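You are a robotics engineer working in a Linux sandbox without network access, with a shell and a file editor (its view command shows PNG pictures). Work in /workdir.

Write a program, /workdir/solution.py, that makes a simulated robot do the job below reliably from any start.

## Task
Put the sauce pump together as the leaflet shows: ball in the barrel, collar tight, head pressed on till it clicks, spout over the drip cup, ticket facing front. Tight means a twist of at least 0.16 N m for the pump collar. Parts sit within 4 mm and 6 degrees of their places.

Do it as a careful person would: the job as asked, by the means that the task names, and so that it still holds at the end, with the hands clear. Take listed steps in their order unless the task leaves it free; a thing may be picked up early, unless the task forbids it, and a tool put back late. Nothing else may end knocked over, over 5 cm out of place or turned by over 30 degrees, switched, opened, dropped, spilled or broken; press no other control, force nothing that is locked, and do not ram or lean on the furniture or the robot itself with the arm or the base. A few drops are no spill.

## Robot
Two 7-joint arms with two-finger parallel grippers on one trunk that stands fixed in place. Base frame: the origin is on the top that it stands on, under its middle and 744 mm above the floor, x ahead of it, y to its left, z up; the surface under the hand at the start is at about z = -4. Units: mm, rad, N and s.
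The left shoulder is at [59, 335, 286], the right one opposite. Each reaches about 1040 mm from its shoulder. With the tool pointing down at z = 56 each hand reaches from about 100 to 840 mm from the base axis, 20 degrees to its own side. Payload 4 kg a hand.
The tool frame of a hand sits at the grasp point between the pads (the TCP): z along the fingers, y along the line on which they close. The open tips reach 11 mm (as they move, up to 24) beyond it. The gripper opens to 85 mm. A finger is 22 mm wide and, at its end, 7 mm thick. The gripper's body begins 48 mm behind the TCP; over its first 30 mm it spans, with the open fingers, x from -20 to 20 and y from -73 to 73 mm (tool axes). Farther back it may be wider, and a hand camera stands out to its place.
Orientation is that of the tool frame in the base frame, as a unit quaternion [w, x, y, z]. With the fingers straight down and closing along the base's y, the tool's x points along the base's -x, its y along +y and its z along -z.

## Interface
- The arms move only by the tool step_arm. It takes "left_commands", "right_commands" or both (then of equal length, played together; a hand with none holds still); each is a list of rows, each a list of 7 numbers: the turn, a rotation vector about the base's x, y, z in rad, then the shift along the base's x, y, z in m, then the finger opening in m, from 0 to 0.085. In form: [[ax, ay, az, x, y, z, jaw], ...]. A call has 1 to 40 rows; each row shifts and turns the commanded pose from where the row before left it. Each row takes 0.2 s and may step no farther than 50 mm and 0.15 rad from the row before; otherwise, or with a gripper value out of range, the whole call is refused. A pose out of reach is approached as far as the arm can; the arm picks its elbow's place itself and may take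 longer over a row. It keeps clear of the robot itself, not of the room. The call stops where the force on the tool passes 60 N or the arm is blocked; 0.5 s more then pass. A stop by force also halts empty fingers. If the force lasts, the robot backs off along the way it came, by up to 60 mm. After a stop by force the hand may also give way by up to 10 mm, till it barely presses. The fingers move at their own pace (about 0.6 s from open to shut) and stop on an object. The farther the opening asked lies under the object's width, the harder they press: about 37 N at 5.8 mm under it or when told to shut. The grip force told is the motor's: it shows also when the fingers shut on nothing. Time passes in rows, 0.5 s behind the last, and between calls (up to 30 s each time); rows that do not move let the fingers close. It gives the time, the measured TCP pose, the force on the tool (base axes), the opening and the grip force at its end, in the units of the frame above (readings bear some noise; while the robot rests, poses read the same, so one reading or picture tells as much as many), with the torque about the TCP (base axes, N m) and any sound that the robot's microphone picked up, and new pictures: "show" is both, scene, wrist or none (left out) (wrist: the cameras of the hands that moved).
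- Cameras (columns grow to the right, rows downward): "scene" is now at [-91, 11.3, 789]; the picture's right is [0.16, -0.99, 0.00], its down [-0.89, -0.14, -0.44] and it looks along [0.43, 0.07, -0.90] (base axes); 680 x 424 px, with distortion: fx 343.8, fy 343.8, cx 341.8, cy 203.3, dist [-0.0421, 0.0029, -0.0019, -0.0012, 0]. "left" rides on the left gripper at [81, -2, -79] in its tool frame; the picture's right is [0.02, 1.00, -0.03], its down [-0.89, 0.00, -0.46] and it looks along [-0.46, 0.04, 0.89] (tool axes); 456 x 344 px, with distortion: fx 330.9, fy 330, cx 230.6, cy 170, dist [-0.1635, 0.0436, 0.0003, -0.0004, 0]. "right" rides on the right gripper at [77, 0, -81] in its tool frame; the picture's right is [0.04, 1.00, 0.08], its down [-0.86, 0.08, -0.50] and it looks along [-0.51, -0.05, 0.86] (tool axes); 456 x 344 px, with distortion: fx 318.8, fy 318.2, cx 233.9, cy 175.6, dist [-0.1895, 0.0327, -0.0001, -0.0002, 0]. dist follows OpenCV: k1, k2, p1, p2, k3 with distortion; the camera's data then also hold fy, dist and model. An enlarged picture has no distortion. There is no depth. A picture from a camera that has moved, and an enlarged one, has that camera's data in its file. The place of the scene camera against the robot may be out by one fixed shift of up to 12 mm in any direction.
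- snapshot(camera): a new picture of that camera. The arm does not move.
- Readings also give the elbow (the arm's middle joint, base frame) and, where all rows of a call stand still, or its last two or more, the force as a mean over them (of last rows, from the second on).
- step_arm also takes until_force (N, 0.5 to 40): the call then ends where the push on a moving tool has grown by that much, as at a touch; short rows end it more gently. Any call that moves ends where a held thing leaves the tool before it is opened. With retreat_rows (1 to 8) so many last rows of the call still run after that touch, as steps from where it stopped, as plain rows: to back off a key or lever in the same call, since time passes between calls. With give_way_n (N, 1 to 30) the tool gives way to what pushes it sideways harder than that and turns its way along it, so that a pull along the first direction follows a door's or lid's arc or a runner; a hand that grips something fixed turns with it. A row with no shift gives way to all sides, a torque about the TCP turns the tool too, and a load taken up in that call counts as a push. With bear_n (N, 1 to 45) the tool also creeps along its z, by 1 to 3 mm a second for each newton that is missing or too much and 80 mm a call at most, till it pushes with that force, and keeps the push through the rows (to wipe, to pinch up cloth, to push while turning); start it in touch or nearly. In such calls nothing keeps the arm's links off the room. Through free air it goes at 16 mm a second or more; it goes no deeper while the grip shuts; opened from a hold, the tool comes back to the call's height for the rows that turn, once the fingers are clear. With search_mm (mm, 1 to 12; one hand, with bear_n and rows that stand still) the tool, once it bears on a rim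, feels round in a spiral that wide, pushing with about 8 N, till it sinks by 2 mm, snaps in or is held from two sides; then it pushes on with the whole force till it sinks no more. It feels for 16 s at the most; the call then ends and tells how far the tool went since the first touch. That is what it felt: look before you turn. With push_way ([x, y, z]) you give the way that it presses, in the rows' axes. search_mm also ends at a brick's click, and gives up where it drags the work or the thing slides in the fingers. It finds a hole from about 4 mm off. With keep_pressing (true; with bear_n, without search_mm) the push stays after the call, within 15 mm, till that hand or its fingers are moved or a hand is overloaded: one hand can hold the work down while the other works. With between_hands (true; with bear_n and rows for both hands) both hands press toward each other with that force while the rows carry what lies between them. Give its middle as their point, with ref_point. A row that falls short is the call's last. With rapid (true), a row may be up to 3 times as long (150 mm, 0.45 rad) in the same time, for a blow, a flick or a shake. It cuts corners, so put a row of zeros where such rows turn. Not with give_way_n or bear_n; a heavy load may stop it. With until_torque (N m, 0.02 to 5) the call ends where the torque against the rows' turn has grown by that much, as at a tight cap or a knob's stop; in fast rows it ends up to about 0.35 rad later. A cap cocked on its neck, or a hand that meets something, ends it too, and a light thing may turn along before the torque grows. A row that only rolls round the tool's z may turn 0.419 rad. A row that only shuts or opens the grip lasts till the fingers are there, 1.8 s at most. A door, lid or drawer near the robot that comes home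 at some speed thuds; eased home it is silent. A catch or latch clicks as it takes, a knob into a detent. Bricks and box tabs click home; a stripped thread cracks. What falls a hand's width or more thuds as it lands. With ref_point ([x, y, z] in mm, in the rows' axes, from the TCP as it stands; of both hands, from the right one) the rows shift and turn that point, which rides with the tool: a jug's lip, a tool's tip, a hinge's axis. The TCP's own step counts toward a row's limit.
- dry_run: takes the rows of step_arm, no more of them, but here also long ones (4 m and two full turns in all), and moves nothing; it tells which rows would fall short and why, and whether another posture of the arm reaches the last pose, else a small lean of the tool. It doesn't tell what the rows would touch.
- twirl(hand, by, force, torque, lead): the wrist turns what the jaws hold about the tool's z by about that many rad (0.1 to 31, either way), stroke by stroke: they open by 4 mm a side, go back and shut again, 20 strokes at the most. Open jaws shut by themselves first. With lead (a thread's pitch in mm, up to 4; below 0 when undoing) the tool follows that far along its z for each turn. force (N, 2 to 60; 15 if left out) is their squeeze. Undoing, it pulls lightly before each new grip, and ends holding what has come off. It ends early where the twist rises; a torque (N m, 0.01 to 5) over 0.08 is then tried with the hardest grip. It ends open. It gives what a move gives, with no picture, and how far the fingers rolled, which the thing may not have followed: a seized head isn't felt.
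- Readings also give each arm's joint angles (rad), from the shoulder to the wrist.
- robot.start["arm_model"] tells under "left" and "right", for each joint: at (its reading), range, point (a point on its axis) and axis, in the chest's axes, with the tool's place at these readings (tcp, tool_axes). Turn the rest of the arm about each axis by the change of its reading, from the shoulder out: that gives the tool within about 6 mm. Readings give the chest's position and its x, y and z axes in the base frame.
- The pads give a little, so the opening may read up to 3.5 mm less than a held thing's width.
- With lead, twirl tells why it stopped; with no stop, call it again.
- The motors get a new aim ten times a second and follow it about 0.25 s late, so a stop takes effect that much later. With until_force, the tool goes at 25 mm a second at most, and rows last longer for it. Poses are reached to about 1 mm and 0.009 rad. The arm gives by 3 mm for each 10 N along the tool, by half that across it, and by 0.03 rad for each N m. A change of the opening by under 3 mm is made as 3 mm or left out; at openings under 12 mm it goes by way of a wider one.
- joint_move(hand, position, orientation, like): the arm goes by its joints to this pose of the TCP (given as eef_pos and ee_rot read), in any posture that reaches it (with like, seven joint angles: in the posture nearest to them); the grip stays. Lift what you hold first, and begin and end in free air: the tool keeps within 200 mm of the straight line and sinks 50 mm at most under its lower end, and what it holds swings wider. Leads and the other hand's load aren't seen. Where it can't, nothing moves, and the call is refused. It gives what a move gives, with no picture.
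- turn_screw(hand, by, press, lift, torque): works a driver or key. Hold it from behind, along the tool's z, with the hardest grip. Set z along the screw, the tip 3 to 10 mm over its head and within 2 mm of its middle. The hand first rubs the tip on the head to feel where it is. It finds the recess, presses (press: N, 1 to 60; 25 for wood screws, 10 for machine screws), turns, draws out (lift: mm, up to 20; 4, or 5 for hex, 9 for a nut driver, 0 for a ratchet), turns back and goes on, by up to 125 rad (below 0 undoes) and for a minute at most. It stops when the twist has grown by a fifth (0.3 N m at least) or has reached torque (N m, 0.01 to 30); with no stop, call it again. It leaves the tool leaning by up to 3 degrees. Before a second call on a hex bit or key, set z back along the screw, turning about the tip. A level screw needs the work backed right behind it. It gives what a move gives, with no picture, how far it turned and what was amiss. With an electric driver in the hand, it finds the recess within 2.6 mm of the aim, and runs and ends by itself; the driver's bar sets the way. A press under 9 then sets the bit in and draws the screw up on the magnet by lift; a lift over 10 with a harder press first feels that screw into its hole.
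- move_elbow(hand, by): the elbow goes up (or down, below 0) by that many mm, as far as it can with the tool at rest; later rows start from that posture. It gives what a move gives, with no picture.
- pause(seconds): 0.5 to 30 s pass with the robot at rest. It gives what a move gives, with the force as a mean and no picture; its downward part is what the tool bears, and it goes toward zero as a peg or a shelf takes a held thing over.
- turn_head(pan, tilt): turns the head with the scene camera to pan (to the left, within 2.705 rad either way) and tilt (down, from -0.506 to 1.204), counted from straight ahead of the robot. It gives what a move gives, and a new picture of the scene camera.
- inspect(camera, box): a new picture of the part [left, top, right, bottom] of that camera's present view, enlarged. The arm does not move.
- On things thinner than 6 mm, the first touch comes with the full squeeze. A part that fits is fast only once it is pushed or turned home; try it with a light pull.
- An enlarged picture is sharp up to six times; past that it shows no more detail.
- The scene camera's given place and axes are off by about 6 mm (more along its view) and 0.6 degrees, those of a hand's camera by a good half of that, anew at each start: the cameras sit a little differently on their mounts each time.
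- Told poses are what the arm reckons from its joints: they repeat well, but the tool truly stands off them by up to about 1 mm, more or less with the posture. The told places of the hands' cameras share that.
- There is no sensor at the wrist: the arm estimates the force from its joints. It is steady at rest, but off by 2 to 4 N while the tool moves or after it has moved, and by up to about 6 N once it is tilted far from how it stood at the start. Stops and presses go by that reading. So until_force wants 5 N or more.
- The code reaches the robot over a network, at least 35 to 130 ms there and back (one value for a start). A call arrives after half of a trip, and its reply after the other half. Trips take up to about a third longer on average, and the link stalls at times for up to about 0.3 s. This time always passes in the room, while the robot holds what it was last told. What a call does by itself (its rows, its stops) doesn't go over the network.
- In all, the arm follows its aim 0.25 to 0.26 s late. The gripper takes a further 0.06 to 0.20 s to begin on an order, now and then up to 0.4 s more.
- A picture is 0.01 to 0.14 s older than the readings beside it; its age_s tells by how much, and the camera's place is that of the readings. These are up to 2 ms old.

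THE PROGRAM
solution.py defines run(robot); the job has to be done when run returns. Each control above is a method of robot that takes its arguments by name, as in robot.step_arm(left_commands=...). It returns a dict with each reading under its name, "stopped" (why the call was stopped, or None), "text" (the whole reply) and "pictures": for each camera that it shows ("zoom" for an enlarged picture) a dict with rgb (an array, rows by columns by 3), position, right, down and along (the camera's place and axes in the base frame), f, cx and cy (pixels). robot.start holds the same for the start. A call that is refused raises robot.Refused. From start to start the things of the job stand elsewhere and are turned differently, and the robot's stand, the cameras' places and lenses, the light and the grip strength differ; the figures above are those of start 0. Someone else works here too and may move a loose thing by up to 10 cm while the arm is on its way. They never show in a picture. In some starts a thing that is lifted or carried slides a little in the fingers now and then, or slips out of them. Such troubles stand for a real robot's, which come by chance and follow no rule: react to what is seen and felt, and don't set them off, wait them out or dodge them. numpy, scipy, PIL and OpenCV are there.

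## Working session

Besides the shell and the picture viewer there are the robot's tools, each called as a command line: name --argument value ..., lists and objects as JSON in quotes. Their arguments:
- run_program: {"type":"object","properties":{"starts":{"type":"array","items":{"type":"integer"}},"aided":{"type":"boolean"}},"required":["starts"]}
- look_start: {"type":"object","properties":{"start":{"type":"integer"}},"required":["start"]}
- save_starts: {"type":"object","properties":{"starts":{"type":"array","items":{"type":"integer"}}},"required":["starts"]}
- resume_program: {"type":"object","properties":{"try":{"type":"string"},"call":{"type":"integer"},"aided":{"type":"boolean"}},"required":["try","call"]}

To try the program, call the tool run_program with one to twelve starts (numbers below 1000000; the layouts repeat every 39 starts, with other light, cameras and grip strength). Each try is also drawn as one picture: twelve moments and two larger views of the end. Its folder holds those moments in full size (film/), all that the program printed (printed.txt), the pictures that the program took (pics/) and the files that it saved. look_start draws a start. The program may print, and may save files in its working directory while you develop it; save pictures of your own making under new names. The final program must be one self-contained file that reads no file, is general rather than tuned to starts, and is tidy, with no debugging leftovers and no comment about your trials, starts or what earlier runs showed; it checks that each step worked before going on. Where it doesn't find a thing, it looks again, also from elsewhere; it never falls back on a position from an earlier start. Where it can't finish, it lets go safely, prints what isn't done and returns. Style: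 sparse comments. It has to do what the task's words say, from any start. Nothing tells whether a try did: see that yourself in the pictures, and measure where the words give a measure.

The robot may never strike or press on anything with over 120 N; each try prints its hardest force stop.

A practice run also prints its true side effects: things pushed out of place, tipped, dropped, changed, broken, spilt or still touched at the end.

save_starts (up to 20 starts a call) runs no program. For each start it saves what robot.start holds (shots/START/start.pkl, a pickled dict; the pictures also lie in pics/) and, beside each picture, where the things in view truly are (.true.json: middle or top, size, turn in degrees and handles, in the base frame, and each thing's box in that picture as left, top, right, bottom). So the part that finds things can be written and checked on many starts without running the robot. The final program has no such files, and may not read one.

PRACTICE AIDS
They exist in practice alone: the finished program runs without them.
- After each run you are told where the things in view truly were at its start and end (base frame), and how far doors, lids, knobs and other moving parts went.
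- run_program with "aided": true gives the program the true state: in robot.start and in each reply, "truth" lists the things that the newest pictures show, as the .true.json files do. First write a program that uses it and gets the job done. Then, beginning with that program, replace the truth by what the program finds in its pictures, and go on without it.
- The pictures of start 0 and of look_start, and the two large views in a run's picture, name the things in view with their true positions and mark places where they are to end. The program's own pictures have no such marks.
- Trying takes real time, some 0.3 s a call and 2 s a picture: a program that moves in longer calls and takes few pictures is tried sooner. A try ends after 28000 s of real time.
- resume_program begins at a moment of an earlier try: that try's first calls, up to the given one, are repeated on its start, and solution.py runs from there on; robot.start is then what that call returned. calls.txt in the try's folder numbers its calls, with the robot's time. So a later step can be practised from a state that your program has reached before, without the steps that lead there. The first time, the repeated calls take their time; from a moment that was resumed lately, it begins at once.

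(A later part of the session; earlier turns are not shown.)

```bash
cd /workdir && cat src/50_robot* src/60_sight*
```

```text
# ---------------------------------------------------------------- the robot

class Trouble(Exception):
    """A step did not go as planned."""


class Missing(Trouble):
    """A thing was not found although the cameras looked everywhere."""


class Unsafe(Exception):
    """The hands keep meeting things where the way seems clear."""


class Arm:
    def __init__(self, rig, side):
        self.rig, self.side, self.sign = rig, side, 1 if side == "left" else -1
        self.lens = Lens(side, rig.readings["pictures"][side])
        self.mount = inverse(self.at) @ told_pose(self.lens.data)
        self.shoulder = np.array([60.0, 330.0 * self.sign, 286.0])
        self.sweep = Body(side + " upper arm", ARM_SWEEP, on(*self.shoulder[:2]))
        self.aim, self.samples, self.jaw, self.load = self.at, 1, 85.0, None

    def reading(self, name):
        return np.array(self.rig.readings[f"{self.side}_{name}"])

    @property
    def at(self):
        rotation = Rotation.from_quat(np.roll(self.reading("ee_rot"), -1))
        return pose(self.reading("eef_pos"), rotation.as_matrix())

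    @property
    def opening(self):
        return float(self.reading("opening"))

    @property
    def is_gripping(self):
        return self.opening > self.jaw + 1.2

    @property
    def held(self):
        return self.load.moved(self.at @ self.load.at)

    def bodies(self):
        wrist, elbow = self.shoulder + self.wrist(self.at), self.reading("elbow")
        links = Body(self.side + " arm", [rod(self.shoulder, elbow, 54), rod(elbow, wrist, 48)])
        return [hand_model(self.side + " hand", self.opening).moved(self.at), links] + ([self.held] if self.load else [])

    def wrist(self, T):
        return T[:3, 3] - WRIST_TO_TCP * T[:3, 2] - self.shoulder

    def posture(self, T):
        """The wrist's azimuth, radius and height, the hand's roll from outward, and its tilt."""
        wrist, tilt = self.wrist(T), swing(-EZ, T[:3, 2])
        roll = wrap(heading(turn(-tilt) @ T[:3, 0]) - heading(wrist))
        return np.array([heading(wrist), norm(wrist[:2]), wrist[2], roll, *tilt[:2]])

    def pose_of(self, posture):
        azimuth, radius, height, roll, *tilt = posture
        R = turn([*tilt, 0]) @ turn(EZ * (azimuth + roll)) @ DOWN
        return pose(self.shoulder + radius * level(azimuth) + height * EZ + WRIST_TO_TCP * R[:, 2], R)

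    def present_posture(self):
        posture, roll = self.posture(self.aim), -self.sign * self.reading("joint angles")[6]
        posture[3] = roll + wrap(posture[3] - roll)
        return posture

    def within_reach(self, T):
        """The nearest pose at the same height that the wrist can take."""
        wrist = self.wrist(T)
        limits = np.sqrt(np.maximum(np.square(REACH) - wrist[2] ** 2, 200 ** 2))
        outward = level(heading(wrist))
        T = shifted(T, outward * (np.clip(norm(wrist[:2]), *limits) - norm(wrist[:2])))
        return pose(T[:3, 3], turn(np.cross(outward, EZ) * max(self.bend(T) - BEND, 0)) @ T[:3, :3])

    def bend(self, T):
        """The angle between forearm and tool, with the elbow up."""
        wrist = self.wrist(T)
        span = np.clip(norm(wrist), *REACH)
        pitch = np.arcsin(unit(wrist)[2]) - np.arccos((FOREARM ** 2 + span ** 2 - UPPER_ARM ** 2) / (2 * FOREARM * span))
        return norm(swing(np.cos(pitch) * level(heading(wrist)) + np.sin(pitch) * EZ, T[:3, 2]))

    def reaches(self, T):
        wrist = self.wrist(T)
        return REACH[0] < norm(wrist) < REACH[1] and norm(wrist[:2]) > 200 and 0.15 < self.bend(T) < BEND

    def gaze(self, target, distance, roll, slant):
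        """The tool pose that aims the camera at a point, rolled from outward and slanted from straight down."""
        R = turn(EZ * (heading(target - self.shoulder) + roll)) @ turn(EY * slant) @ DOWN
        R = R @ turn(swing(self.mount[:3, 2], EZ))
        camera = pose(R=R) @ self.mount @ self.lens.fix
        return pose(target - camera[:3, 3] - distance * camera[:3, 2], R)

    def rows(self, poses, stride, twist=0.14):
        rows = []
        for a, b in zip([self.aim] + list(poses), poses):
            rotation, shift = rotvec_of(b[:3, :3] @ a[:3, :3].T), b[:3, 3] - a[:3, 3]
            count = int(max(norm(shift) / stride, norm(rotation) / twist)) + 1
            rows += [np.r_[rotation / count, shift / count / 1000, self.jaw / 1000].tolist()] * count
        return rows

    def can_follow(self, poses):
        rows = self.rows(poses[::-len(poses) // 20][::-1], 1e3, 1.5)
        return "every row is in reach" in self.rig.call("dry_run", **{self.side + "_commands": rows})["text"]

    def play(self, poses, stride, rest, **options):
        rows = self.rows(poses, stride) + [[0.0] * 6 + [self.jaw / 1000]] * rest
        for k in range(0, len(rows), 40):
            reply = self.rig.call("step_arm", **{self.side + "_commands": rows[k:k + 40]}, **options)
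            if reply["stopped"] or "out of reach" in reply["text"]:
                break
        return reply

    def follow(self, poses, stride=48.0, rest=0, **options):
        """Moves through the poses and keeps track of the commanded pose."""
        start, goal = self.aim, poses[-1] if len(poses) else self.aim
        reply = self.play(poses, stride, rest, **options)
        miss = self.at[:3, 3] - goal[:3, 3]
        if "row's line" in (reply["stopped"] or ""):
            way = unit(goal[:3, 3] - start[:3, 3])
            self.aim = shifted(goal, way * (miss @ way))
        elif reply["stopped"] or "bear_n" in options or not is_near(self.at, goal, 1.8, 0.02):
            self.aim, self.samples = self.at, 1
        elif len(poses) and not options:
            self.samples = min(self.samples + 1, 8)
            self.aim = shifted(goal, miss / self.samples)
        else:
            self.aim = goal
        return reply

    def move(self, poses, stride=48.0):
        """Moves through free air."""
        if not poses:
            return
        stopped = self.follow(poses, stride, rest=1)["stopped"]
        if not stopped and not is_near(self.aim, poses[-1], 1.8, 0.02) and is_near(self.at, poses[-1], 30, 0.1):
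            stopped = self.follow(poses[-1:], stride, rest=1)["stopped"]
        if stopped and "left the tool" in stopped:
            raise Trouble("it slipped out of the fingers")
        self.rig.bumps += bool(stopped)
        if stopped and self.rig.bumps > 2:
            raise Unsafe("the hands keep meeting things on their way")
        if stopped or not is_near(self.at, poses[-1], 10, 0.06):
            raise Trouble(f"the {self.side} hand {'met something' if stopped else 'fell short'}")

    def jump(self, T):
        """Tries to go to a pose by the joints, into a posture far from their ends."""
        azimuth, _, _, roll, *_ = self.posture(T)
        with suppress(Trouble):
            self.rig.call("joint_move", hand=self.side, position=T[:3, 3].tolist(),
                          orientation=np.roll(Rotation.from_matrix(T[:3, :3]).as_quat(), 1).tolist(),
                          like=[-self.sign * azimuth, 0.4, 0, 1.3, 0, 1.4, -self.sign * roll])
        self.aim, self.samples = self.at, 1
        return is_near(self.at, T, 10, 0.06)

    def rise(self, height):
        self.move([shifted(self.aim, height * EZ)], stride=15)

    def draw_back(self, height):
        """Rises by a height along the tool's own axis."""
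        self.move([self.within_reach(shifted(self.aim, height * self.aim[:3, 2] / self.aim[2, 2]))], stride=15)

    def set_jaw(self, jaw):
        self.jaw = float(jaw)
        self.follow([], rest=2)

    def lower(self, goal, force):
        """Goes to the goal or to a touch, and returns how far it stayed above the goal."""
        self.follow([goal], stride=5, until_force=force)
        return self.at[2, 3] - goal[2, 3]

    def push(self, goal, force):
        """Pushes down to the goal, the force or a click.

        The arm yields sideways under load, so each small step also brings it back over the goal.
        """
        limit, self.rig.clicked = self.reading("force")[2] + force, False
        for _ in range(30):
            above = (self.at - goal)[2, 3]
            if self.rig.clicked or above < 0 or self.reading("force")[2] > limit:
                break
            aim = shifted(goal, EZ * (above - 1.5)) @ inverse(self.at) @ self.aim
            stopped = self.play([aim], 15, 1)["stopped"]
            log('  push',(self.at-goal)[:3,3],self.reading("force"))
            self.aim = self.at if stopped else aim
        self.follow([shifted(goal, EZ * (self.at - goal)[2, 3])], rest=1)


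class Rig:
    """The robot with its latest readings, arms and cameras."""

    def __init__(self, robot):
        self.robot, self.readings = robot, dict(robot.start)
        self.bumps, self.clicked = 0, False
        self.arms = [Arm(self, "left"), Arm(self, "right")]
        self.scene = Lens("scene", robot.start["pictures"]["scene"])
        self.lenses = [self.scene] + [arm.lens for arm in self.arms]
        self.head = told_pose(self.scene.data)
        self.fixtures = [MAST] + [Body(arm.side + " base", ARM_BASE, on(*arm.shoulder[:2])) for arm in self.arms]

    def call(self, name, **arguments):
        try:
            reply = getattr(self.robot, name)(**arguments)
        except self.robot.Refused as refusal:
            raise Trouble(f"{name} was refused: {refusal}") from refusal
        self.readings.update(reply)
        self.clicked |= any(sound in str(reply.get("heard")) for sound in ("snap", "click"))
        return reply

    def bodies(self, besides=None):
        return self.fixtures + [body for arm in self.arms if arm is not besides for body in arm.bodies()]

    def turn_head(self, pan, tilt):
        self.head = told_pose(self.call("turn_head", pan=pan, tilt=tilt)["pictures"]["scene"])

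    def viewpoint(self, lens):
        told = [arm.at @ arm.mount for arm in self.arms if arm.lens is lens] or [self.head]
        return told[0] @ lens.fix

    def enlarge(self, lens, low, high):
        box = np.r_[np.maximum(low, 0), np.minimum(high, lens.size)].tolist()
        return self.call("inspect", camera=lens.name, box=box)["pictures"]["zoom"]

    def close_up(self, lens, points, border):
        """A picture of some points with a border in mm, enlarged no more than is sharp."""
        at = self.viewpoint(lens)
        pixels, border = lens.pixels(at, points), border * lens.data["f"] / norm(points.mean(0) - at[:3, 3])
        half = lens.size * np.clip(np.max((np.ptp(pixels, axis=0) + 2 * border) / lens.size), 1 / 6, 1) / 2
        middle = np.clip((pixels.min(0) + pixels.max(0)) / 2, half, lens.size - half)
        return self.enlarge(lens, middle - half, middle + half)

    def mosaic(self, lens, low, high, columns, rows):
        """One picture of a box, put together from enlarged tiles."""
        size = (high - low) / (columns, rows)
        tiles = [self.enlarge(lens, low + size * cell - 2, low + size * cell + size + 2)
                 for cell in itertools.product(range(columns), range(rows))]
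        return stitched(self.enlarge(lens, low, high), tiles)


# ---------------------------------------------------------------- looking

def read_print(pictures, ticket):
    """Turns the ticket's frame so that its print faces along minus x, with the blank margin at the foot."""
    flip, backward, inverted = pose(EZ * ticket.height, turn(EX * PI)), 0.0, 0.0
    ticket = ticket.moved(ticket.at @ flip) if ticket.axis[2] < -0.5 else ticket
    y, z = np.mgrid[-20:21, 16:41].reshape(2, -1)
    for picture in pictures:
        facing = unit(picture.eye - ticket.middle) @ ticket.at[:3, 0]
        face = ticket.point(np.c_[np.full(len(y), 2 * np.sign(facing)), y, z])
        pixels = picture.project(face)
        seen = picture.inside(pixels) & in_sight(face, picture.eye, picture.others(ticket))
        if abs(facing) > 0.15 and seen.mean() > 0.3:
            light, top = sample(picture.image, pixels)[:, 1] * seen, seen & (z > 33)
            ink = light < 0.8 * cv2.morphologyEx(light.reshape(41, -1), cv2.MORPH_CLOSE, np.ones((13, 1))).ravel()
            printed = ramp(ink[seen].mean(), 0.03, 0.12)
            backward += facing * seen.mean() * (printed - 0.5)
            if top.sum() > 170:
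                inverted += abs(facing) * printed * (0.5 - ramp(ink[top].mean(), 0.01, 0.08))
    return ticket.moved(ticket.at @ (flip if inverted > 0.15 else HERE) @ upright(0, PI * (backward > 0)))


def agreement(pictures, body):
    """How well the pictures show a body where it is thought to be, from 0 to 1."""
    weights, scores = weights_of(pictures, body), np.array([picture.score(body, 0.5, 0.85) for picture in pictures])
    return weights @ scores - 0.5 * np.sqrt(weights @ (scores - weights @ scores) ** 2)


def settle(pictures, guess):
    """The pose of a thing that lies near a guess and may be tilted in any way."""
    span, blur, weights = 12 + 0.4 * guess.reach, 1 + guess.reach / 25, weights_of(pictures, guess) + 0.2
    centred = pose(-guess.scale * guess.local(guess.middle))
    turns = Rotation.random(2400 // (LOOKS[guess.name].symmetry or 4), 0).as_matrix()
    tries = sorted((guess.moved(pose(guess.middle, R) @ centred) for R in turns),
                   key=lambda body: -weights @ [picture.best_shift(body, span, blur, 0.85)[1] for picture in pictures])
    for count, span, width in (30, span, 2 * blur), (8, 2 * blur, blur):
        tries = [fit(pictures, [Estimate(body, span, 0.2, 0.001, pose(body.middle))], span, width, width / 4)[0]
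                 for body in tries[:count]]
        tries.sort(key=lambda body: -weights @ [p.score(body, width / 4, 0.85) * p.share_seen(body) ** 0.5 for p in pictures])
    return tries[0]


class Sight:
    """Finds and measures things with all three cameras."""

    CLEAR, SURE, LIKELY = 0.62, 0.45, 0.27

    def __init__(self, rig, world, mover):
        self.rig, self.world, self.mover = rig, world, mover

    def survey(self):
        self.mover.park_all()
        lens = self.rig.scene
        corners = lens.pixels(self.rig.head, np.array([(x, y, z) for x, z in ((-90, 0), (780, 280)) for y in both(680)]))
        data = self.rig.mosaic(lens, np.maximum(corners.min(0), 0), np.minimum(corners.max(0), lens.size), 3, 4)
        overview = Picture(data, lens, self.rig.bodies())
        self.world.map_table(overview)
        return overview

    def view(self, bodies, arm=None, border=10.0, lenses=None):
        """Close-ups of some bodies from each camera that sees them. The given arm's camera is trusted most."""
        names, robot = [body.name for body in bodies], self.rig.bodies()
        screens = [body for body in robot + self.world.without() if body.name not in names]
        points, pictures = np.vstack([thinned(body.cloud, 200) for body in bodies]), []
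        for lens in lenses or self.rig.lenses:
            at = self.rig.viewpoint(lens)
            seen = points[lens.covers(at, points) & in_sight(points, at[:3, 3], screens)]
            if len(seen) > 0.08 * len(points):
                picture = Picture(self.rig.close_up(lens, seen, border), lens, robot, names, seen.mean(0))
                picture.screens = screens + bodies
                if arm and lens is arm.lens:
                    picture.slack = 0.2
                pictures.append(picture)
        return pictures

    def measure(self, body, arm=None, span=5.0, rise=9.0):
        """The body's pose as the cameras see it now, how well they agree, and how many good views there were."""
        pictures = self.view([body], arm, span + 6)
        if not pictures:
            return body, 0.0, 0
        if body.name == "spring":
            best = max(pictures, key=lambda picture: picture.share_seen(body) * picture.density(body.middle))
            phases = [body.moved(body.at @ upright(0, k * PI / 3)) for k in range(6)]
            body = max(phases, key=lambda phase: best.best_shift(phase, span, 0.4)[1])
        gap, frame = self.world.gap_under(body), pose(pictures[0].focus)
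        rests = abs(gap) < 2.4 and body.foot < self.world.table + 15
        body, rise = body.moved(shifted(body.at, -gap * rests * EZ)), 0 if rests else rise
        spin = 0.0 if is_upright(body) and not LOOKS[body.name].symmetry else 0.15
        sway, twist = spin * EZ, (0, 0, 0) if body.name == "ball" else (0.02, 0.02, 0.1)
        if body.name == "ticket" and is_upright(body):
            frame, sway, twist = upright(body.origin, body.yaw), 0.2 * EY, (0.02, 0.06, 0.05)
        body = best_place(pictures, body, frame, (span, span, rise), sway)
        if body.name == "head" and is_upright(body):
            body = best_place(pictures, body, upright(body.origin, body.yaw), (span, 0, rise), 0.22 * EY)
        estimate = Estimate(body, (2, 2, 2 if rise else 0.3), twist, 0.01, frame)
        body = fit(pictures, [estimate], 1.0, 1.2)[0].resized(self.world.scale, pictures[0].focus)
        if body.name == "ticket":
            body = read_print(pictures, body)
        elif not LOOKS[body.name].symmetry and abs(body.axis[2]) < 0.9:
            body = body.moved(body.at @ upright(0, heading(-body.at[2, :3])))
        score = agreement(pictures, body) * (body.foot > self.world.table - 4)
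        return body, score, sum(picture.share_seen(body) > 0.4 for picture in pictures)

    def measure_held(self, arm, parent):
        """Measures how a part sits in the fingers, together with the thing that is to take it."""
        frame = arm.at @ on(0, 0, fingertip(arm.opening) - 8)
        others, turns = [self.world[parent]] if parent else [], arm.load.name != "ball"
        best, found = self.LIKELY, None
        for span, twist in ((11, 0.35), (22, 1.3)):
            pictures = self.view([arm.held] + others, arm, 40 * twist)
            if parent == "lid":
                others = [best_place(pictures, others[0], HERE, (5, 5, 0), 0 * EZ)]
            held = best_place(pictures, arm.held, frame, (span, 0, span), EY * twist * turns, span / 9)
            estimates = [Estimate(held, (2, 0.4, 2), np.multiply((0.01, 0.03, 0.02), turns), 0.002, frame)]
            estimates += [Estimate(body, (1, 1, 0.3), (0.003, 0.003, 0.01), 0.001, pose(body.middle)) for body in others]
            bodies = fit(pictures, estimates, span / 11, span / 9)
            if held.name == "ticket":
                bodies[0] = read_print(pictures, bodies[0])
            score = agreement(pictures, bodies[0])
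            if score > best:
                best, found = score + 0.08, bodies
            if score > self.SURE:
                break
        if not found:
            raise Trouble(f"the {arm.load.name} is not seen in the fingers")
        arm.load = found[0].moved(inverse(arm.at) @ found[0].at)
        for body in found[1:]:
            self.world.put(body)

    def point_camera(self, target, distance, slant, screens=()):
        rolls = np.linspace(-2.4, 2.4, 9)
        options = [(arm, arm.gaze(target, distance, roll, slant)) for arm in self.rig.arms for roll in rolls]
        clear = [(arm, T) for arm, T in options if in_sight(target[None], (T @ arm.mount)[:3, 3], screens)[0]]
        return self.mover.visit(clear if len(clear) > 3 else options, 85.0)[0]

    def look_down_on(self, body):
        slant = 0.3 if body.name == "spring" else 0.0
        return self.measure(body, self.point_camera(body.middle, 290, slant, self.world.without(body.name)))

    def contents(self, barrel):
        """Which parts lie in the barrel. Seen from above, they show light against its dark floor."""
        lens = self.point_camera(barrel.point((0, 0, 70)), 290, 0.0).lens
        picture = Picture(self.rig.close_up(lens, barrel.corners, 10), lens)

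        def light(radii, z):
            rings = np.vstack([circle(48) * radius + EZ * z for radius in radii])
            return sample(picture.image, picture.project(barrel.point(rings))).mean(1)

        dark, zones = 0.15 * np.median(light([16], 116)), {"ball": range(2, 6), "spring": range(6, 14)}
        return [name for name, radii in zones.items() if np.mean(light(radii, 75) < dark) < 0.43]

    def update(self, body, least=LIKELY):
        """Measures a thing where it is expected. Returns whether it is there."""
        body, score, _ = self.measure(body, self.mover.busy)
        if score >= least:
            self.world.put(body)
        return score >= least

    def refresh(self, name):
        """Measures a thing again, and searches for it if it is not where it was."""
        if name in self.world.bodies:
            body, score, views = self.measure(self.world[name], self.mover.busy)
            if score < self.LIKELY or not views:
                body, score, views = self.look_down_on(self.world[name])
            if score >= self.LIKELY:
                self.world.put(body)
                return body
        return self.search(name)

    def search(self, name):
        self.find([name], self.survey(), aslant=name != "ball")
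        if name not in self.world.bodies:
            raise Missing(f"the {name} is nowhere to be seen")
        return self.world[name]

    def check(self, names):
        """Makes sure that things still lie where they lay, as far as a camera sees them."""
        moved = []
        for body in [self.world[name] for name in names if name in self.world.bodies]:
            scores = []
            for lens in self.rig.lenses:
                if not scores or max(scores) < self.LIKELY:
                    scores += [picture.best_shift(body, 3, 0.5, True)[1] for picture in self.view([body], lenses=[lens])
                               if picture.share_seen(body) > 0.7]
            if scores and max(scores) < self.LIKELY:
                moved.append(body.name)
        for name in moved:
            self.refresh(name)

    def calibrate(self, overview):
        """Corrects all cameras by the finger pads and by the stand seen from several sides."""
        score, stand = (self.world.matches(overview, "stand", 0 * EZ, 0) + [(0, None)])[0]
        if score < self.LIKELY:
            raise Trouble("the stand is not in sight")
        self.world.put(stand)
        self.world.find_obstacles(overview)
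        pictures, pads = self.view([stand], border=30), []
        for arm in self.rig.arms:
            hand = pad_model(arm.side + " hand", arm.opening, arm.at)
            pads.append(Estimate(hand, 0.1, 0.001, 0))
            for side in (1, -1):
                pad = hand.point([(x, side * y, z) for x in both(11) for y in (42, 50) for z in (-26, 11)])
                pictures.append(Picture(self.rig.close_up(arm.lens, pad, 9), arm.lens, [hand], [hand.name], pad.mean(0)))
                pictures[-1].slack = 0.05
            for distance, roll, slant in ((330, 1.6, 0.5), (480, 0.0, 0.15), (330, -1.6, 0.5)):
                with suppress(Trouble):
                    self.mover.travel(arm, arm.within_reach(arm.gaze(stand.middle, distance, roll * arm.sign, slant)))
                    pictures += self.view([stand], arm, 30, [arm.lens])
            self.mover.park(arm)
        for span, width in ((24, 3.0), (3, 1.0)):
            estimate = Estimate(stand, 20, (0.002, 0.002, 0.1), 0.03)
            stand = fit(pictures, [estimate] + pads, span, width, lenses=self.rig.lenses)[0]
        if agreement([p for p in pictures if p.shows(stand)], stand) < self.LIKELY:
            raise Trouble("the cameras do not agree on the stand")
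        self.world.put(stand.moved(upright(stand.origin, stand.yaw)))
        self.world.table, self.world.scale = stand.origin[2], stand.scale
        self.world.map_table(overview)
        self.world.find_obstacles(overview)

    def hand_views(self):
        """Pictures from the hands into the well and all over the table."""
        well = self.world["stand"].origin
        places = [well] + [np.array([x, y * side, 0]) for x, y in ((160, 480), (400, 330), (130, 130)) for side in (1, -1)]
        for place in places:
            with suppress(Trouble):
                lens = self.point_camera(place, 430, 0.1 if place is well else 0.35).lens
                yield Picture(self.rig.mosaic(lens, np.zeros(2), 1.0 * lens.size, 2, 2), lens, self.rig.bodies())

    def verify(self, guess, least):
        """Measures a thing where it may be, from near by if in doubt. Returns the score and the body."""
        body, score, views = self.measure(guess)
        if score > max(least, self.LIKELY) and (views < 2 or score < self.SURE):
            with suppress(Trouble):
                body, score, views = self.look_down_on(body)
        return score * (views > 0), body

    def recognise(self, picture, name, aslant):
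        """Looks for a thing in a picture, upright first, and checks the likely places from all sides."""
        best, places, enough = (0.0, None), [], self.CLEAR if aslant else self.SURE
        for lying in [0 * EZ] + LOOKS[name].lying:
            matches = self.world.matches(picture, name, lying) if best[0] < enough else []
            places += matches
            for score, guess in matches[:3]:
                if score > max(0.17, 0.55 * matches[0][0]):
                    best = max(best, self.verify(guess, best[0]), key=first)
        places += [best] if best[0] > self.LIKELY else []
        for score, guess in distinct(places, 50)[:2] if aslant else ():
            if best[0] < enough and score > 0.1:
                pictures = self.view([guess], None, 15 + 0.6 * guess.reach)
                score, body = self.verify(settle(pictures, guess), best[0]) if pictures else best
                best, enough = (score, body) if score > best[0] + 0.05 else best, self.SURE
        return best

    def find(self, names, overview, aslant=False):
        """Searches for things anew, till it is sure of each or has looked everywhere."""
        doubtful = {name: (self.LIKELY + 0.05, None) for name in names}
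        for name in names:
            self.world.bodies.pop(name, None)
        for picture in itertools.chain([overview], self.hand_views()):
            for name in list(doubtful):
                score, body = self.recognise(picture, name, aslant)
                if score > self.SURE:
                    self.world.put(body)
                    del doubtful[name]
                elif score > doubtful[name][0]:
                    doubtful[name] = score, body
            if not doubtful:
                break
        for _, body in doubtful.values():
            if body:
                self.world.put(body)
```

```bash
cd /workdir && cat src/40_world* src/20_models* hooks.py; cat drop.json
```

```text
# ---------------------------------------------------------------- what stands on the table

CELL = 2.0
GRID = np.stack(np.meshgrid(np.arange(-160, 1000, CELL), np.arange(-800, 900, CELL), [0.0], indexing="ij"), -1)[:, :, 0]


def cells(points):
    index = np.round((points[..., :2] - GRID[0, 0, :2]) / CELL).astype(int)
    return tuple(np.clip(index, 0, np.array(GRID.shape[:2]) - 1).T)


def peaks(chart, spacing, least):
    """Grid points at the highest values of a chart, best first and some way apart."""
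    skip = max(int(spacing / CELL / 5), 1)
    values, points = chart[::skip, ::skip].ravel(), GRID[::skip, ::skip].reshape(-1, 3)
    order = np.argsort(-values)[:np.sum(values > least)]
    points = points[order]
    while len(points):
        yield points[0]
        points = points[np.abs(points - points[0]).max(1) > spacing]


def distinct(finds, spacing):
    """Of some (score, body) pairs, those that have no better one near by, best first."""
    finds = sorted(finds, key=first, reverse=True)
    return [(score, body) for rank, (score, body) in enumerate(finds)
            if all(norm(body.middle - better.middle) > spacing for _, better in finds[:rank])]


class World:
    def __init__(self):
        self.table, self.scale, self.bodies = -5.0, 1.0, {}
        self.margin = self.bare = None

    def __getitem__(self, name):
        return self.bodies[name]

    def put(self, body):
        self.bodies[body.name] = body

    def join(self, name, other, at):
        """Makes one body part of another that stands upright, so that both are measured as one."""
        body = self[name]
        self.put(body.moved(upright(body.origin, body.yaw)).joined(self.bodies.pop(other), at))

    def without(self, *names):
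        return [body for body in self.bodies.values() if body.name not in names]

    def chart(self, picture, paint, height, weight=1):
        pixels = picture.project(GRID + EZ * (self.table + height))
        return sample(picture.paint(paint) * weight, pixels) * picture.inside(pixels)

    def map_table(self, picture):
        """Charts where the table is bare, and how far each place lies inside its edge."""
        mask = (self.chart(picture, "table", 0) > 0.5).astype(np.uint8)
        self.bare = cv2.medianBlur(mask, 5)
        mask = cv2.morphologyEx(mask, cv2.MORPH_OPEN, np.ones((21, 21)))
        cv2.fillConvexPoly(mask, cv2.convexHull(cv2.findNonZero(mask)), 1)
        self.margin = CELL * (cv2.distanceTransform(mask, cv2.DIST_L2, 3) - cv2.distanceTransform(1 - mask, cv2.DIST_L2, 3))

    def silhouette(self, picture, votes, name, shape, yaws, give):
        """The upright box that covers the most votes in the picture, and the share that vote for it."""
        sums, corners = np.cumsum(cv2.blur(votes, (5, 5)), 1), Body(name, shape(1)).corners
        heat = cv2.blur(cv2.blur(votes[::4, ::4], (40, 40)), (20, 20))
        seed = picture.on_level(4.0 * np.array(cv2.minMaxLoc(heat)[3]), self.table + 100) - 100 * EZ
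        run = np.linspace(0.01, 0.99, 50)[:, None, None]

        def placed(values):
            sizes = 1 + np.sin(values[3:]) * (0.1, give)
            return upright(seed + 60 * np.r_[values[:2], 0], values[2] / 2), *sizes

        def covered(values):
            at, scale, stretch = placed(values)
            pixels = picture.project(apply(at, corners * scale * (1, 1, stretch)))
            hull = cv2.convexHull(pixels.astype(np.float32))[:, 0]
            sides = np.roll(hull, -1, 0) - hull
            return sample(sums, hull + run * sides).mean(0) @ sides[:, 1], cv2.contourArea(hull)

        def climb(start):
            options = dict(initial_simplex=start + 0.6 * np.eye(6, 5), xatol=0.02, fatol=50)
            return minimize(lambda values: -covered(values)[0], start, method="Nelder-Mead", options=options)

        starts = np.array(list(itertools.product(steps(3, 0.5), steps(4, 0.5), 2 * yaws, [0], [0])))
        starts = sorted(starts, key=lambda start: -covered(start)[0])[:5]
        best = climb(min(map(climb, starts), key=lambda result: result.fun).x).x
        at, scale, stretch = placed(best)
        return Body(name, shape(stretch), at, scale), np.divide(*covered(best))

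    def find_obstacles(self, picture):
        """Finds the cartons and the leaflet."""
        paper, brown, table = (picture.paint(paint) for paint in ("paper", "brown", "table"))
        shown, over_table = np.pad(np.ones_like(paper)[4:-4, 4:-4], 4), np.zeros_like(paper)
        for body in picture.robot + [self["stand"]]:
            picture.blank(shown, body, 4)
        rim = picture.project(GRID[np.abs(self.margin - 4) < 2] + EZ * self.table)
        cv2.fillConvexPoly(over_table, cv2.convexHull(rim.astype(np.int32)), 1)
        votes = shown * (paper * over_table - table - brown)
        votes[int(picture.project(self["stand"].point((-120, 0, 0)))[1]):] = 0
        self.put(self.silhouette(picture, votes, "leaflet", leaflet_shape, self["stand"].yaw + steps(0.5, 0.15), 0)[0])
        self.put(Body("leaflet foot", LEAFLET_FOOT, self["leaflet"].at, self["leaflet"].scale))
        picture.blank(shown, self["leaflet"])
        votes = brown - shown * (paper + table)
        for number in range(3):
            carton, share = self.silhouette(picture, votes, f"carton {number}", carton_shape, np.arange(6) * PI / 6, 0.18)
            picture.blank(votes, carton, 8)
            if share > 0.2:
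                self.put(carton.moved(carton.at, 1.06 * carton.scale))

    def gap_under(self, body):
        """How far a body's foot is above what lies under its middle."""
        drop = ray_lengths(self.without(body.name), body.middle, -EZ[None])[0]
        return body.foot - max(body.middle[2] - drop, self.table)

    def free_spots(self, radius):
        """Bare places on the table, first those that are roomy and near to both arms."""
        bare = self.bare.copy()
        for body in self.without():
            bare[cells(body.cloud)] = 0
        room = CELL * cv2.distanceTransform(bare, cv2.DIST_L2, 3)
        awkward = norm(GRID - (350, 0, 0)) + 2 * np.maximum(220 - GRID[..., 0], 0)
        merit = (room > radius) * (2000 + 3 * np.minimum(room, radius + 50) - awkward)
        return [spot + EZ * self.table for spot in itertools.islice(peaks(merit, 70, 0), 10)]

    def way_out(self, body, fixtures):
        """A level shift that takes a body away from the things round it."""
        points = np.vstack([other.cloud for other in self.without(body.name) + fixtures])
        points, way = points[points[:, 2] > body.foot + 2], np.zeros(3)
        for _ in range(50):
            way = max([way, *(way + 2 * circle(16))], key=lambda shift: body.clearance(points - shift, 30 + body.reach))
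        return way

    def overlaps(self, body, others):
        points = body.skin(max(body.reach / 6, 4))
        points += unit(body.middle - points) * min(0.25 * body.reach, 12)
        return any(np.mean(other.distance(points[points[:, 2] > self.table + 7]) < 0) > 0.1 for other in others
                   if norm(other.middle - body.middle) < other.reach + body.reach)

    def spots(self, picture, name, height):
        """Points at a height over the table where the picture shows a thing's paint, best first."""
        looks, unexplained = LOOKS[name], np.ones(picture.size[::-1], np.float32)
        for body in picture.screens:
            if looks.radius > 10 or body.name not in ("stand", "board"):
                picture.blank(unexplained, body)
        chart = self.chart(picture, looks.paint, height, 0.5 + unexplained / 2) * (self.margin > 0)
        chart = cv2.GaussianBlur(chart, (0, 0), 0.6 * looks.radius / CELL)
        if name == "stand":
            chart = ramp(chart, 0.6, 0.9) * cv2.blur(self.chart(picture, "table", 0), (181, 181))
        spots = np.array(list(itertools.islice(peaks(chart, looks.span, 0.2), 600))).reshape(-1, 3)
        spots = spots + EZ * (self.table + height)
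        return spots[in_sight(spots, picture.eye, picture.screens, 25)]

    def matches(self, picture, name, lying, floor=2.0):
        """Likely poses of a thing that lies in a given way, as (score, body), best first."""
        looks, body = LOOKS[name], Body(name, SHAPES[name], pose(R=turn(lying)), self.scale)
        picture.screens = picture.robot + self.without(name)
        anchor = body.point(looks.anchor)
        symmetry = looks.symmetry if abs(body.axis[2]) > 0.99 else 1
        arc = 2 * PI * norm((body.corners - anchor)[:, :2]).max() / (2.2 * looks.step)
        yaws = np.linspace(0, 2 * PI / symmetry, int(arc / symmetry), endpoint=False) if symmetry else np.zeros(1)
        if name == "stand":
            yaws = yaws[np.abs(wrap(yaws)) < 1.4]
        guesses = []
        for spot in self.spots(picture, name, anchor[2] - body.corners[:, 2].min() + floor)[:max(150 // len(yaws), 6)]:
            tries = [body.moved(upright(spot, yaw) @ shifted(body.at, -anchor)) for yaw in yaws]
            found = [(*picture.best_shift(b, looks.span, looks.step, True), b) for b in tries]
            shift, score, best = max(found, key=lambda entry: entry[1])
            way = picture.on_level(picture.project(spot) + shift, spot[2]) - spot
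            guesses.append((score, best.moved(shifted(best.at, way))))
        results = []
        for _, body in sorted(guesses, key=first, reverse=True)[:8]:
            estimate = Estimate(body, (20, 20, 2), (0, 0, 0.2), 0.02 if name == "stand" else 0.005)
            body, = fit([picture], [estimate], 2 * looks.step, 1.3 * looks.step, looks.step / 4)
            picture.offset = np.zeros(3)
            if not self.overlaps(body, picture.others(body)):
                score = picture.score(body, looks.step / 2, True) * min(1, picture.share_seen(body) / 0.7) ** 0.5
                results.append((score, body))
        return distinct(results, 8)


# ---------------------------------------------------------------- models, at nominal size

def both(half):
    return -half, half


def on(x, y, z=0.0):
    return pose((x, y, z))


def rod(start, end, radius):
    way = end - start
    return Round("robot", (-radius, norm(way) + radius), radius, at=pose(start, turn(swing(EZ, way))))


SHAPES = {
    "stand": [Block("steel", (-127, 62.8), (-136.3, 63.5), (0, 5)),
              Block("steel", both(58.25), both(58.25), (5, 80), wall=5.5, rims=(1,)),
              Round("steel", (5, 10), 25.5, 23, on(-95, 0)),
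              Block("black", both(7.4), both(32.7), (5, 18.5), wall=(4.6, 5), at=on(-48.6, -100)),
              Block("black", both(2.8), both(27.7), (5, 6.8), at=on(-48.6, -100), rims=())],
    "pot": [Block("black", both(49.9), both(49.9), (0, 100.6), wall=3, corner=6),
            Block("black", both(47), both(47), (0, 3), rims=())],
    "lid": [Block("white", both(46), both(46), (0, 5.7), wall=3, rims=()),
            Block("white", both(54), both(54), (5.7, 8.8), bore=15.6),
            Round("white", (8.8, 27.8), 19.1, 15.6, rims=(1,))],
    "barrel": [Round("white", (0, 48), 5.8, rims=(0,)),
               Round("white", (48, 55.8), (5.8, 15), rims=()),
               Round("white", (55.8, 113.6), 15, 11.9, rims=(0,), mouth=False),
               Round("white", (113.6, 116.5), 18.8, 11.9, mouth=False),
               Round("white", (116.5, 128.9), 15, 11.9, rims=(1,))],
    "ball": [Sphere("chrome", 6.65, on(0, 0, 6.65))],
    "spring": [Coil("wire", 10.4, 0.6, (0, 1, 7, 8), (0.8, 2.95, 31.8, 33.9))],
    "plunger": [Round("blue", (0, 12.6), 11.3),
                Round("mirror", (12.6, 56.6), 5.75),
                Round("mirror", (56.6, 65.4), 4.25, rims=(1,)),
                Round("chrome", (65.4, 66.7), (4.25, 3.15), rims=(1,), sides=False)],
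    "collar": [Round("black", (0, 26), 25.2, 20, rims=(0,)),
               Round("black", (25, 26), 20, rims=(), sides=False),
               Round("black", (26, 30.3), 25.2, 6.7, rims=(1,))],
    "head": [Round("red", (0, 9.75), 10.9, rims=(0,)),
             Round("red", (9.75, 23.6), 16.25),
             Round("red", (23.6, 26), (15, 10), rims=(), sides=False),
             Round("red", (16, 95), 4.2, at=pose((0, 0, 17.1), turn(EY * -1.591)), rims=()),
             Sphere("red", 4.2, on(-94.3, 0, 15.2)),
             Round("red", (1, 15), 4.2, at=on(-94.3, 0), rims=())],
    "cup": [Round("white", (0, 3), (21.05, 21.45), rims=(0,)),
            Round("white", (3, 9.5), (21.45, 22.3), (18.7, 19.5), rims=()),
            Round("white", (9.5, 24.6), (22.3, 26.05), (19.5, 23.3), rims=(1,))],
    "ticket": [Block("yellow", both(1.8), both(26.1), (0, 44.2))],
    "rest": [Block("green", (2.7, 19.1), both(33.6), (0, 14.7)),
             Block("green", (-19.1, -2.7), both(33.6), (0, 14.7)),
             Block("green", both(2.7), both(33.6), (0, 5), rims=())],
    "board": [Block("green", both(67), both(67), (0, 5)),
              Round("green", (5, 43.8), 10.3, 6.3, on(38.7, 33.8), rims=(1,)),
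              Round("green", (5, 13), 16.1, 12.2, on(38.7, -33.8), rims=(1,)),
              Round("green", (5, 13), 15.7, 11.8, on(-38.7, 33.8), rims=(1,)),
              Round("green", (5, 7.3), 9.2, 5.5, on(-38.7, -33.8), rims=(1,), sides=False)],
}

# How a thing is found: a paint that shows in a spot of some radius round an anchor point, the search span and
# step, its turn symmetry (0 is round) and the turns from upright into the other ways that it can lie.
Looks = namedtuple("Looks", "paint anchor radius span step symmetry lying")
LOOKS = {
    "stand": Looks("steel", (-25, -25, 30), 70, 50, 3.5, 1, []),
    "board": Looks("green", (0, 0, 5), 50, 25, 2.5, 1, []),
    "rest": Looks("green", (0, 0, 10), 20, 16, 1.7, 2, []),
    "pot": Looks("black", (0, 0, 50), 45, 25, 2.5, 4, [EY * PI / 2]),
    "lid": Looks("white", (0, 0, 10), 40, 30, 2.5, 4, [EY * PI]),
    "barrel": Looks("white", (0, 0, 90), 12, 24, 1.7, 0, [EY * 1.51]),
    "ball": Looks("chrome", (0, 0, 6.65), 4, 12, 0.9, 0, []),
    "spring": Looks("wire", (0, 0, 17), 9, 14, 1.3, 0, [EY * PI / 2]),
    "plunger": Looks("blue", (0, 0, 7), 8, 14, 1.3, 0, [EY * 1.69]),
    "collar": Looks("black", (0, 0, 15), 20, 20, 1.7, 0, [EY * PI, EY * PI / 2]),
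    "head": Looks("red", (0, 0, 17), 13, 10, 2.0, 1, [EX * PI, EX * PI / 2, EX * -PI / 2]),
    "cup": Looks("white", (0, 0, 12), 20, 24, 1.7, 0, [EY * PI, EY * 1.37]),
    "ticket": Looks("yellow", (0, 0, 25), 8, 18, 1.3, 2, [EY * PI / 2]),
}

MAST = Body("mast", [Round("robot", (0, 60), 62),
                     Round("robot", (60, 130), 30),
                     Block("robot", (-115, 60), both(26), (128, 152)),
                     rod(np.array([-22, 0, 160]), np.array([-150, 0, 620]), 22)])
ARM_BASE = [Block("robot", both(49), both(49), (-10, 6)), Round("robot", (6, 340), 49)]
ARM_SWEEP = [Round("robot", (200, 520), (65, 120))]
LEAFLET_FOOT = [Block("paper", (-52, 100), both(205), (0, 25))]
UPPER_ARM, FOREARM, WRIST_TO_TCP = 421.0, 314.0, 309.5
REACH, BEND = (256, 720), 1.97


def leaflet_shape(stretch):
    return [Block("paper", (0, 2), both(210), (0, 323 * stretch), at=pose((-70, 0, 2), turn(EY * 0.61)))]


def carton_shape(stretch):
    return [Block("brown", both(75), both(120), (0, 200 * stretch))]


def fingertip(jaw):
    """How far the fingertips reach beyond the TCP at an opening."""
    return np.sqrt(57.3 ** 2 - (jaw / 2 - 5.6) ** 2) - 33.25


def pad_model(name, jaw, at):
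    """The light strips on the finger pads' near sides, and the pads' far edges."""
    length, solids = fingertip(jaw) - np.array([37.44, 5]), []
    for side in (1, -1):
        solids += [Block("robot", (10.99, 11), side * (jaw / 2 + np.array([1.57, 6.61])), length, rims=(0,)),
                   Block("robot", (-11, -10.99), side * (jaw / 2 + np.array([0, 0.01])), length, rims=(0,))]
    return Body(name, solids, at)


@lru_cache
def hand_model(name, jaw):
    """The room taken by the gripper with its camera and wrist, in the tool frame."""
    tip, half, span = fingertip(jaw), jaw / 2, 62 + 12 * jaw / 85
    finger = [(11, 0, 6.6, tip - 37.5, tip),
              (7, 2, 13.5, tip - 40, tip - 6),
              (12, 2, 21, tip - 46, tip - 38.5),
              (12, 2, 28, -48, tip - 42.5),
              (12, 2, 32, -48, tip - 47.5),
              (19.5, 1, 14, -48, tip - 41),
              (14, 2, (31 + span - half) / 2, -48, tip - 51),
              (14, 2, span - half, -48, -42)]
    solids = [Block("robot", both(x), (side * (half + inner), side * (half + outer)), z)
              for x, inner, outer, *z in finger for side in (1, -1)]
    solids += [Block("robot", both(20), both(span), (-95, -48)),
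               Block("robot", both(33), both(43), (-98, -62)),
               Round("robot", (-135, -98), 39),
               Round("robot", (-360, -135), 47),
               Block("robot", (-56, -30), both(25), (-124, -82)),
               Block("robot", (30, 100), both(24), (-125, -76)),
               Block("robot", (37, 80), both(46), (-177, -135))]
    return Body(name, solids)


import pickle,time,os,traceback
np.set_printoptions(precision=1,suppress=True,linewidth=170)
NM={'square sauce pot':'pot','sauce pot lid':'lid','pump barrel':'barrel','valve ball':'ball','pump spring':'spring','pump plunger':'plunger','drip cup':'cup','oyster sauce ticket':'ticket','pump collar':'collar','pump head':'head','ticket rest':'rest','draining board':'board','leaflet':'leaflet'}
_H=dict(t0=time.time(),t=0,calls=0,n=0,truth={})
def log(*a): print(f"[{_H['calls']} {_H['t']:.0f}s {time.time()-_H['t0']:.0f}r]",*a,file=open('o.txt','a'))
_call=Rig.call
def _c(self,name,**k):
    r=_call(self,name,**k); _H['calls']+=1; _H['t']=r.get('t',_H['t']); _H['rig']=self
    t=r.get('truth',[]); t=t['things'] if isinstance(t,dict) else t
    for x in t:
        if x['name'] in NM: _H['truth'][NM[x['name']]]=x
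    o={a:b for a,b in k.items() if 'commands' not in a}
    if name=='dry_run' and 'every row is in reach' not in r['text']: log('DRY',r['text'][:400].replace('\n',' '))
    if name in('step_arm','twirl') and (r.get('stopped') or r.get('heard') or o):
        s='left' if 'left_commands' in k or k.get('hand')=='left' else 'right'
        log(' ',name,s,o,'pos',r[s+'_eef_pos'],'F',r[s+'_force'],'open',r[s+'_opening'],'stop:',(r.get('stopped') or '')[:70],'heard:',r.get('heard'))
    print(_H['calls'],name,o,r['text'] if name!='inspect' else '',file=open('texts.txt','a'))
    return r
Rig.call=_c
def _overlay(pic,bodies,text=''):
    im=cv2.cvtColor(np.clip(pic.image,0,255).astype(np.uint8),cv2.COLOR_RGB2BGR)
    for b in bodies:
        if pic.shows(b):
            for p in pic.outline(b)[1]: cv2.circle(im,tuple(np.round(p*16).astype(int).tolist()),10,(0,255,0),-1,cv2.LINE_AA,4)
    k=344/im.shape[0]; im=cv2.resize(im,(int(im.shape[1]*k),344),interpolation=cv2.INTER_AREA); w=im.shape[1]; im=im[:,max(w//2-228,0):w//2+228].copy()
    cv2.putText(im,text,(2,14),0,0.5,(0,0,0),3);cv2.putText(im,text,(2,14),0,0.5,(0,255,255),1)
    return im
def _dump(f,pictures,bodies):
    B=lambda b:(b.name,b.at,b.scale)
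    pickle.dump(([dict({k:v for k,v in p.__dict__.items() if k not in('_fields','_paints','rules','robot')},image=cv2.imencode('.png',p.image.astype(np.uint8))[1],lens=(p.lens.name,p.lens.fix),screens=[B(b) for b in p.screens]) for p in pictures],[B(b) for b in bodies],{k:v for k,v in _H['rig'].readings.items() if k not in('pictures','arm_model')}),open(f,'wb'))
_fit=fit
def fit(pictures,estimates,*a,**k):
    if k.get('lenses') and not os.path.exists('cal.pkl'): _dump('cal.pkl',pictures,[e.body for e in estimates])
    return _fit(pictures,estimates,*a,**k)
_plan=plan_transfer
def plan_transfer(mover,body,seat):
    t=time.time(); p=_plan(mover,body,seat)
    log('plan',body.name,f'{time.time()-t:.1f}r',*((p.arm.side,f'cost {p.cost:.1f} grip {p.grip.cost:.1f} tilt {np.degrees(np.arccos(min(1,-p.pick[2,2]))):.0f} roll {p.arm.posture(p.pick)[3]:.1f}') if p else ('NONE',)))
    return p
_agree=agreement
def agreement(pictures,body):
    s=_agree(pictures,body); _H['n']+=1; t=_H['truth'].get(body.name); os.makedirs('m',exist_ok=True)
    d=[f'{p.lens.name[0]}{p.score(body,0.5,True):.2f}/{p.score(body,0.5):.2f}@{p.share_seen(body):.1f}' for p in pictures]
    c=(body.cloud.min(0)+body.cloud.max(0))/2
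    log(f"m{_H['n']} {body.name} {s:.2f}",*d,'at',c,f'tilt {np.degrees(np.arccos(min(body.axis[2],1))):.1f}',*(('err',c-t['centre']) if t else ()))
    if pictures:
        cv2.imwrite(f"m/{_H['n']}.jpg",np.hstack([_overlay(p,[b for b in p.screens if p.subjects and b.name in p.subjects],f"{_H['n']} {body.name} {x}") for p,x in zip(pictures,d)]))
        _dump(f"m/{_H['n']}.pkl",pictures,[body])
    return s
import sys,types,glob
def _reg():
    m=types.ModuleType(Job.__module__); m.__dict__.update(Job.prepare.__globals__); sys.modules[Job.__module__]=m
Picture.__getstate__=lambda s:dict({k:v for k,v in s.__dict__.items() if k!='rules'},_fields={},_paints={},image=cv2.imencode('.png',s.image.astype(np.uint8))[1])
Picture.__setstate__=lambda s,d:s.__dict__.update(d,_fields={},_paints={},image=cv2.imdecode(d['image'],1))
Rig.__getstate__=lambda s:dict(s.__dict__,robot=None,readings={k:v for k,v in s.readings.items() if k!='pictures'})
_STOP=open('/workdir/stop.txt').read().split() if os.path.exists('/workdir/stop.txt') else []
_install=Job.install
def _i(self,step):
    _reg(); log('STEP',step.part)
    if step.part in _STOP: raise Trouble('STOP')
    if not os.path.exists(f'state_{step.part}.pkl'): pickle.dump((self,_H['calls']),open(f'state_{step.part}.pkl','wb'))
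    return _install(self,step)
Job.install=_i
_init=Job.__init__; _prepare=Job.prepare
_RESUME=open('/workdir/resume.txt').read().strip() if os.path.exists('/workdir/resume.txt') else ''
def _in(self,robot):
    if _RESUME and robot.start.get('t',1)>0:
        _reg(); j,_H['calls']=min((pickle.load(open('/workdir/runs/'+f,'rb')) for f in _RESUME.split()),key=lambda x:abs(x[0].rig.readings['t']-robot.start['t'])+sum(norm(a.reading('eef_pos')-robot.start.get(a.side+'_eef_pos',0)) for a in x[0].rig.arms if a.side+'_eef_pos' in robot.start))
        for s in STEPS:
            if s.part in j.done and s.part in ('barrel','plunger','collar') and s.part in j.world.bodies: j.world.join('lid',s.part,pose(s.place))
        self.__dict__.update(j.__dict__); self.rig.robot=robot; self.rig.bumps=0; self.rig.clicked=False; self.resumed=True
        self.rig.readings.update({k:v for k,v in robot.pause(seconds=0.5).items()})
        for a in self.rig.arms:
            if not is_near(a.aim,a.at,3,0.03): a.aim,a.jaw=a.at,min(max(a.opening,0),85.0)
    else: _init(self,robot)
Job.__init__=_in
Job.prepare=lambda s:None if hasattr(s,'resumed') else _prepare(s)

import builtins
def print(*a,**k):
    if 'file' not in k: log('PRINT',*a)
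    builtins.print(*a,**k)

import resource,random,json
_fin=Job.finish
def _f(self):
    _fin(self); log('END maxrss',resource.getrusage(resource.RUSAGE_SELF).ru_maxrss//1024,'cpu',round(time.process_time()))
Job.finish=_f
_DROP=json.load(open('/workdir/drop.json')) if os.path.exists('/workdir/drop.json') else {}
random=random.Random(os.urandom(8))
_settle=settle
def settle(pictures,guess):
    _H['s']=_H.get('s',0)+1; os.makedirs('m',exist_ok=True); _dump(f"m/s{_H['s']}.pkl",pictures,[guess]); t=time.process_time()
    b=_settle(pictures,guess); log(f"settle s{_H['s']} {time.process_time()-t:.0f}cpu",len(pictures)); return b
_move=Arm.move
def _m(self,poses,stride=48.0):
    if self.load and len(poses)>3 and self.load.name in _DROP and random.random()<_DROP.pop(self.load.name):
        rows=self.rows(poses,stride)[:38]; k=random.randrange(1,len(rows)); rows=rows[:k]+[r[:6]+[min(self.opening+14,85)/1000] for r in rows[k:k+1]+[[0.0]*7]]
        self.rig.call('step_arm',**{self.side+'_commands':rows}); self.aim=self.at; log('DROP',self.load.name,self.at[:3,3])
        raise Trouble('dropped on purpose')
    return _move(self,poses,stride)
Arm.move=_m
if _DROP:
    def _assemble(self):
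        broken=False
        for step in STEPS[len(self.done):]:
            if broken and step.parent!='stand': continue
            try: self.install(step)
            except Trouble as t:
                log('FAIL',step.part,t); broken=True; self.check_grip(True); continue
            self.done.append(step.part)
            if step.part in ("barrel","plunger","collar"): self.world.join(step.parent,step.part,pose(step.place))
    Job.assemble=_assemble
    def print(*a,**k):
        builtins.print(*a,**k) if 'file' in k else log('PRINT',*a)
    _adv=Job.advance
    def _a(self,step):
        _reg(); pickle.dump((self,_H['calls']),open(f"state_{_H['calls']}.pkl",'wb')); return _adv(self,step)
    Job.advance=_a
{"pot":0.4,"lid":0.4,"barrel":0.5,"ball":0.5,"spring":0.6,"plunger":0.5,"collar":0.8,"head":1,"cup":1,"ticket":1}
```

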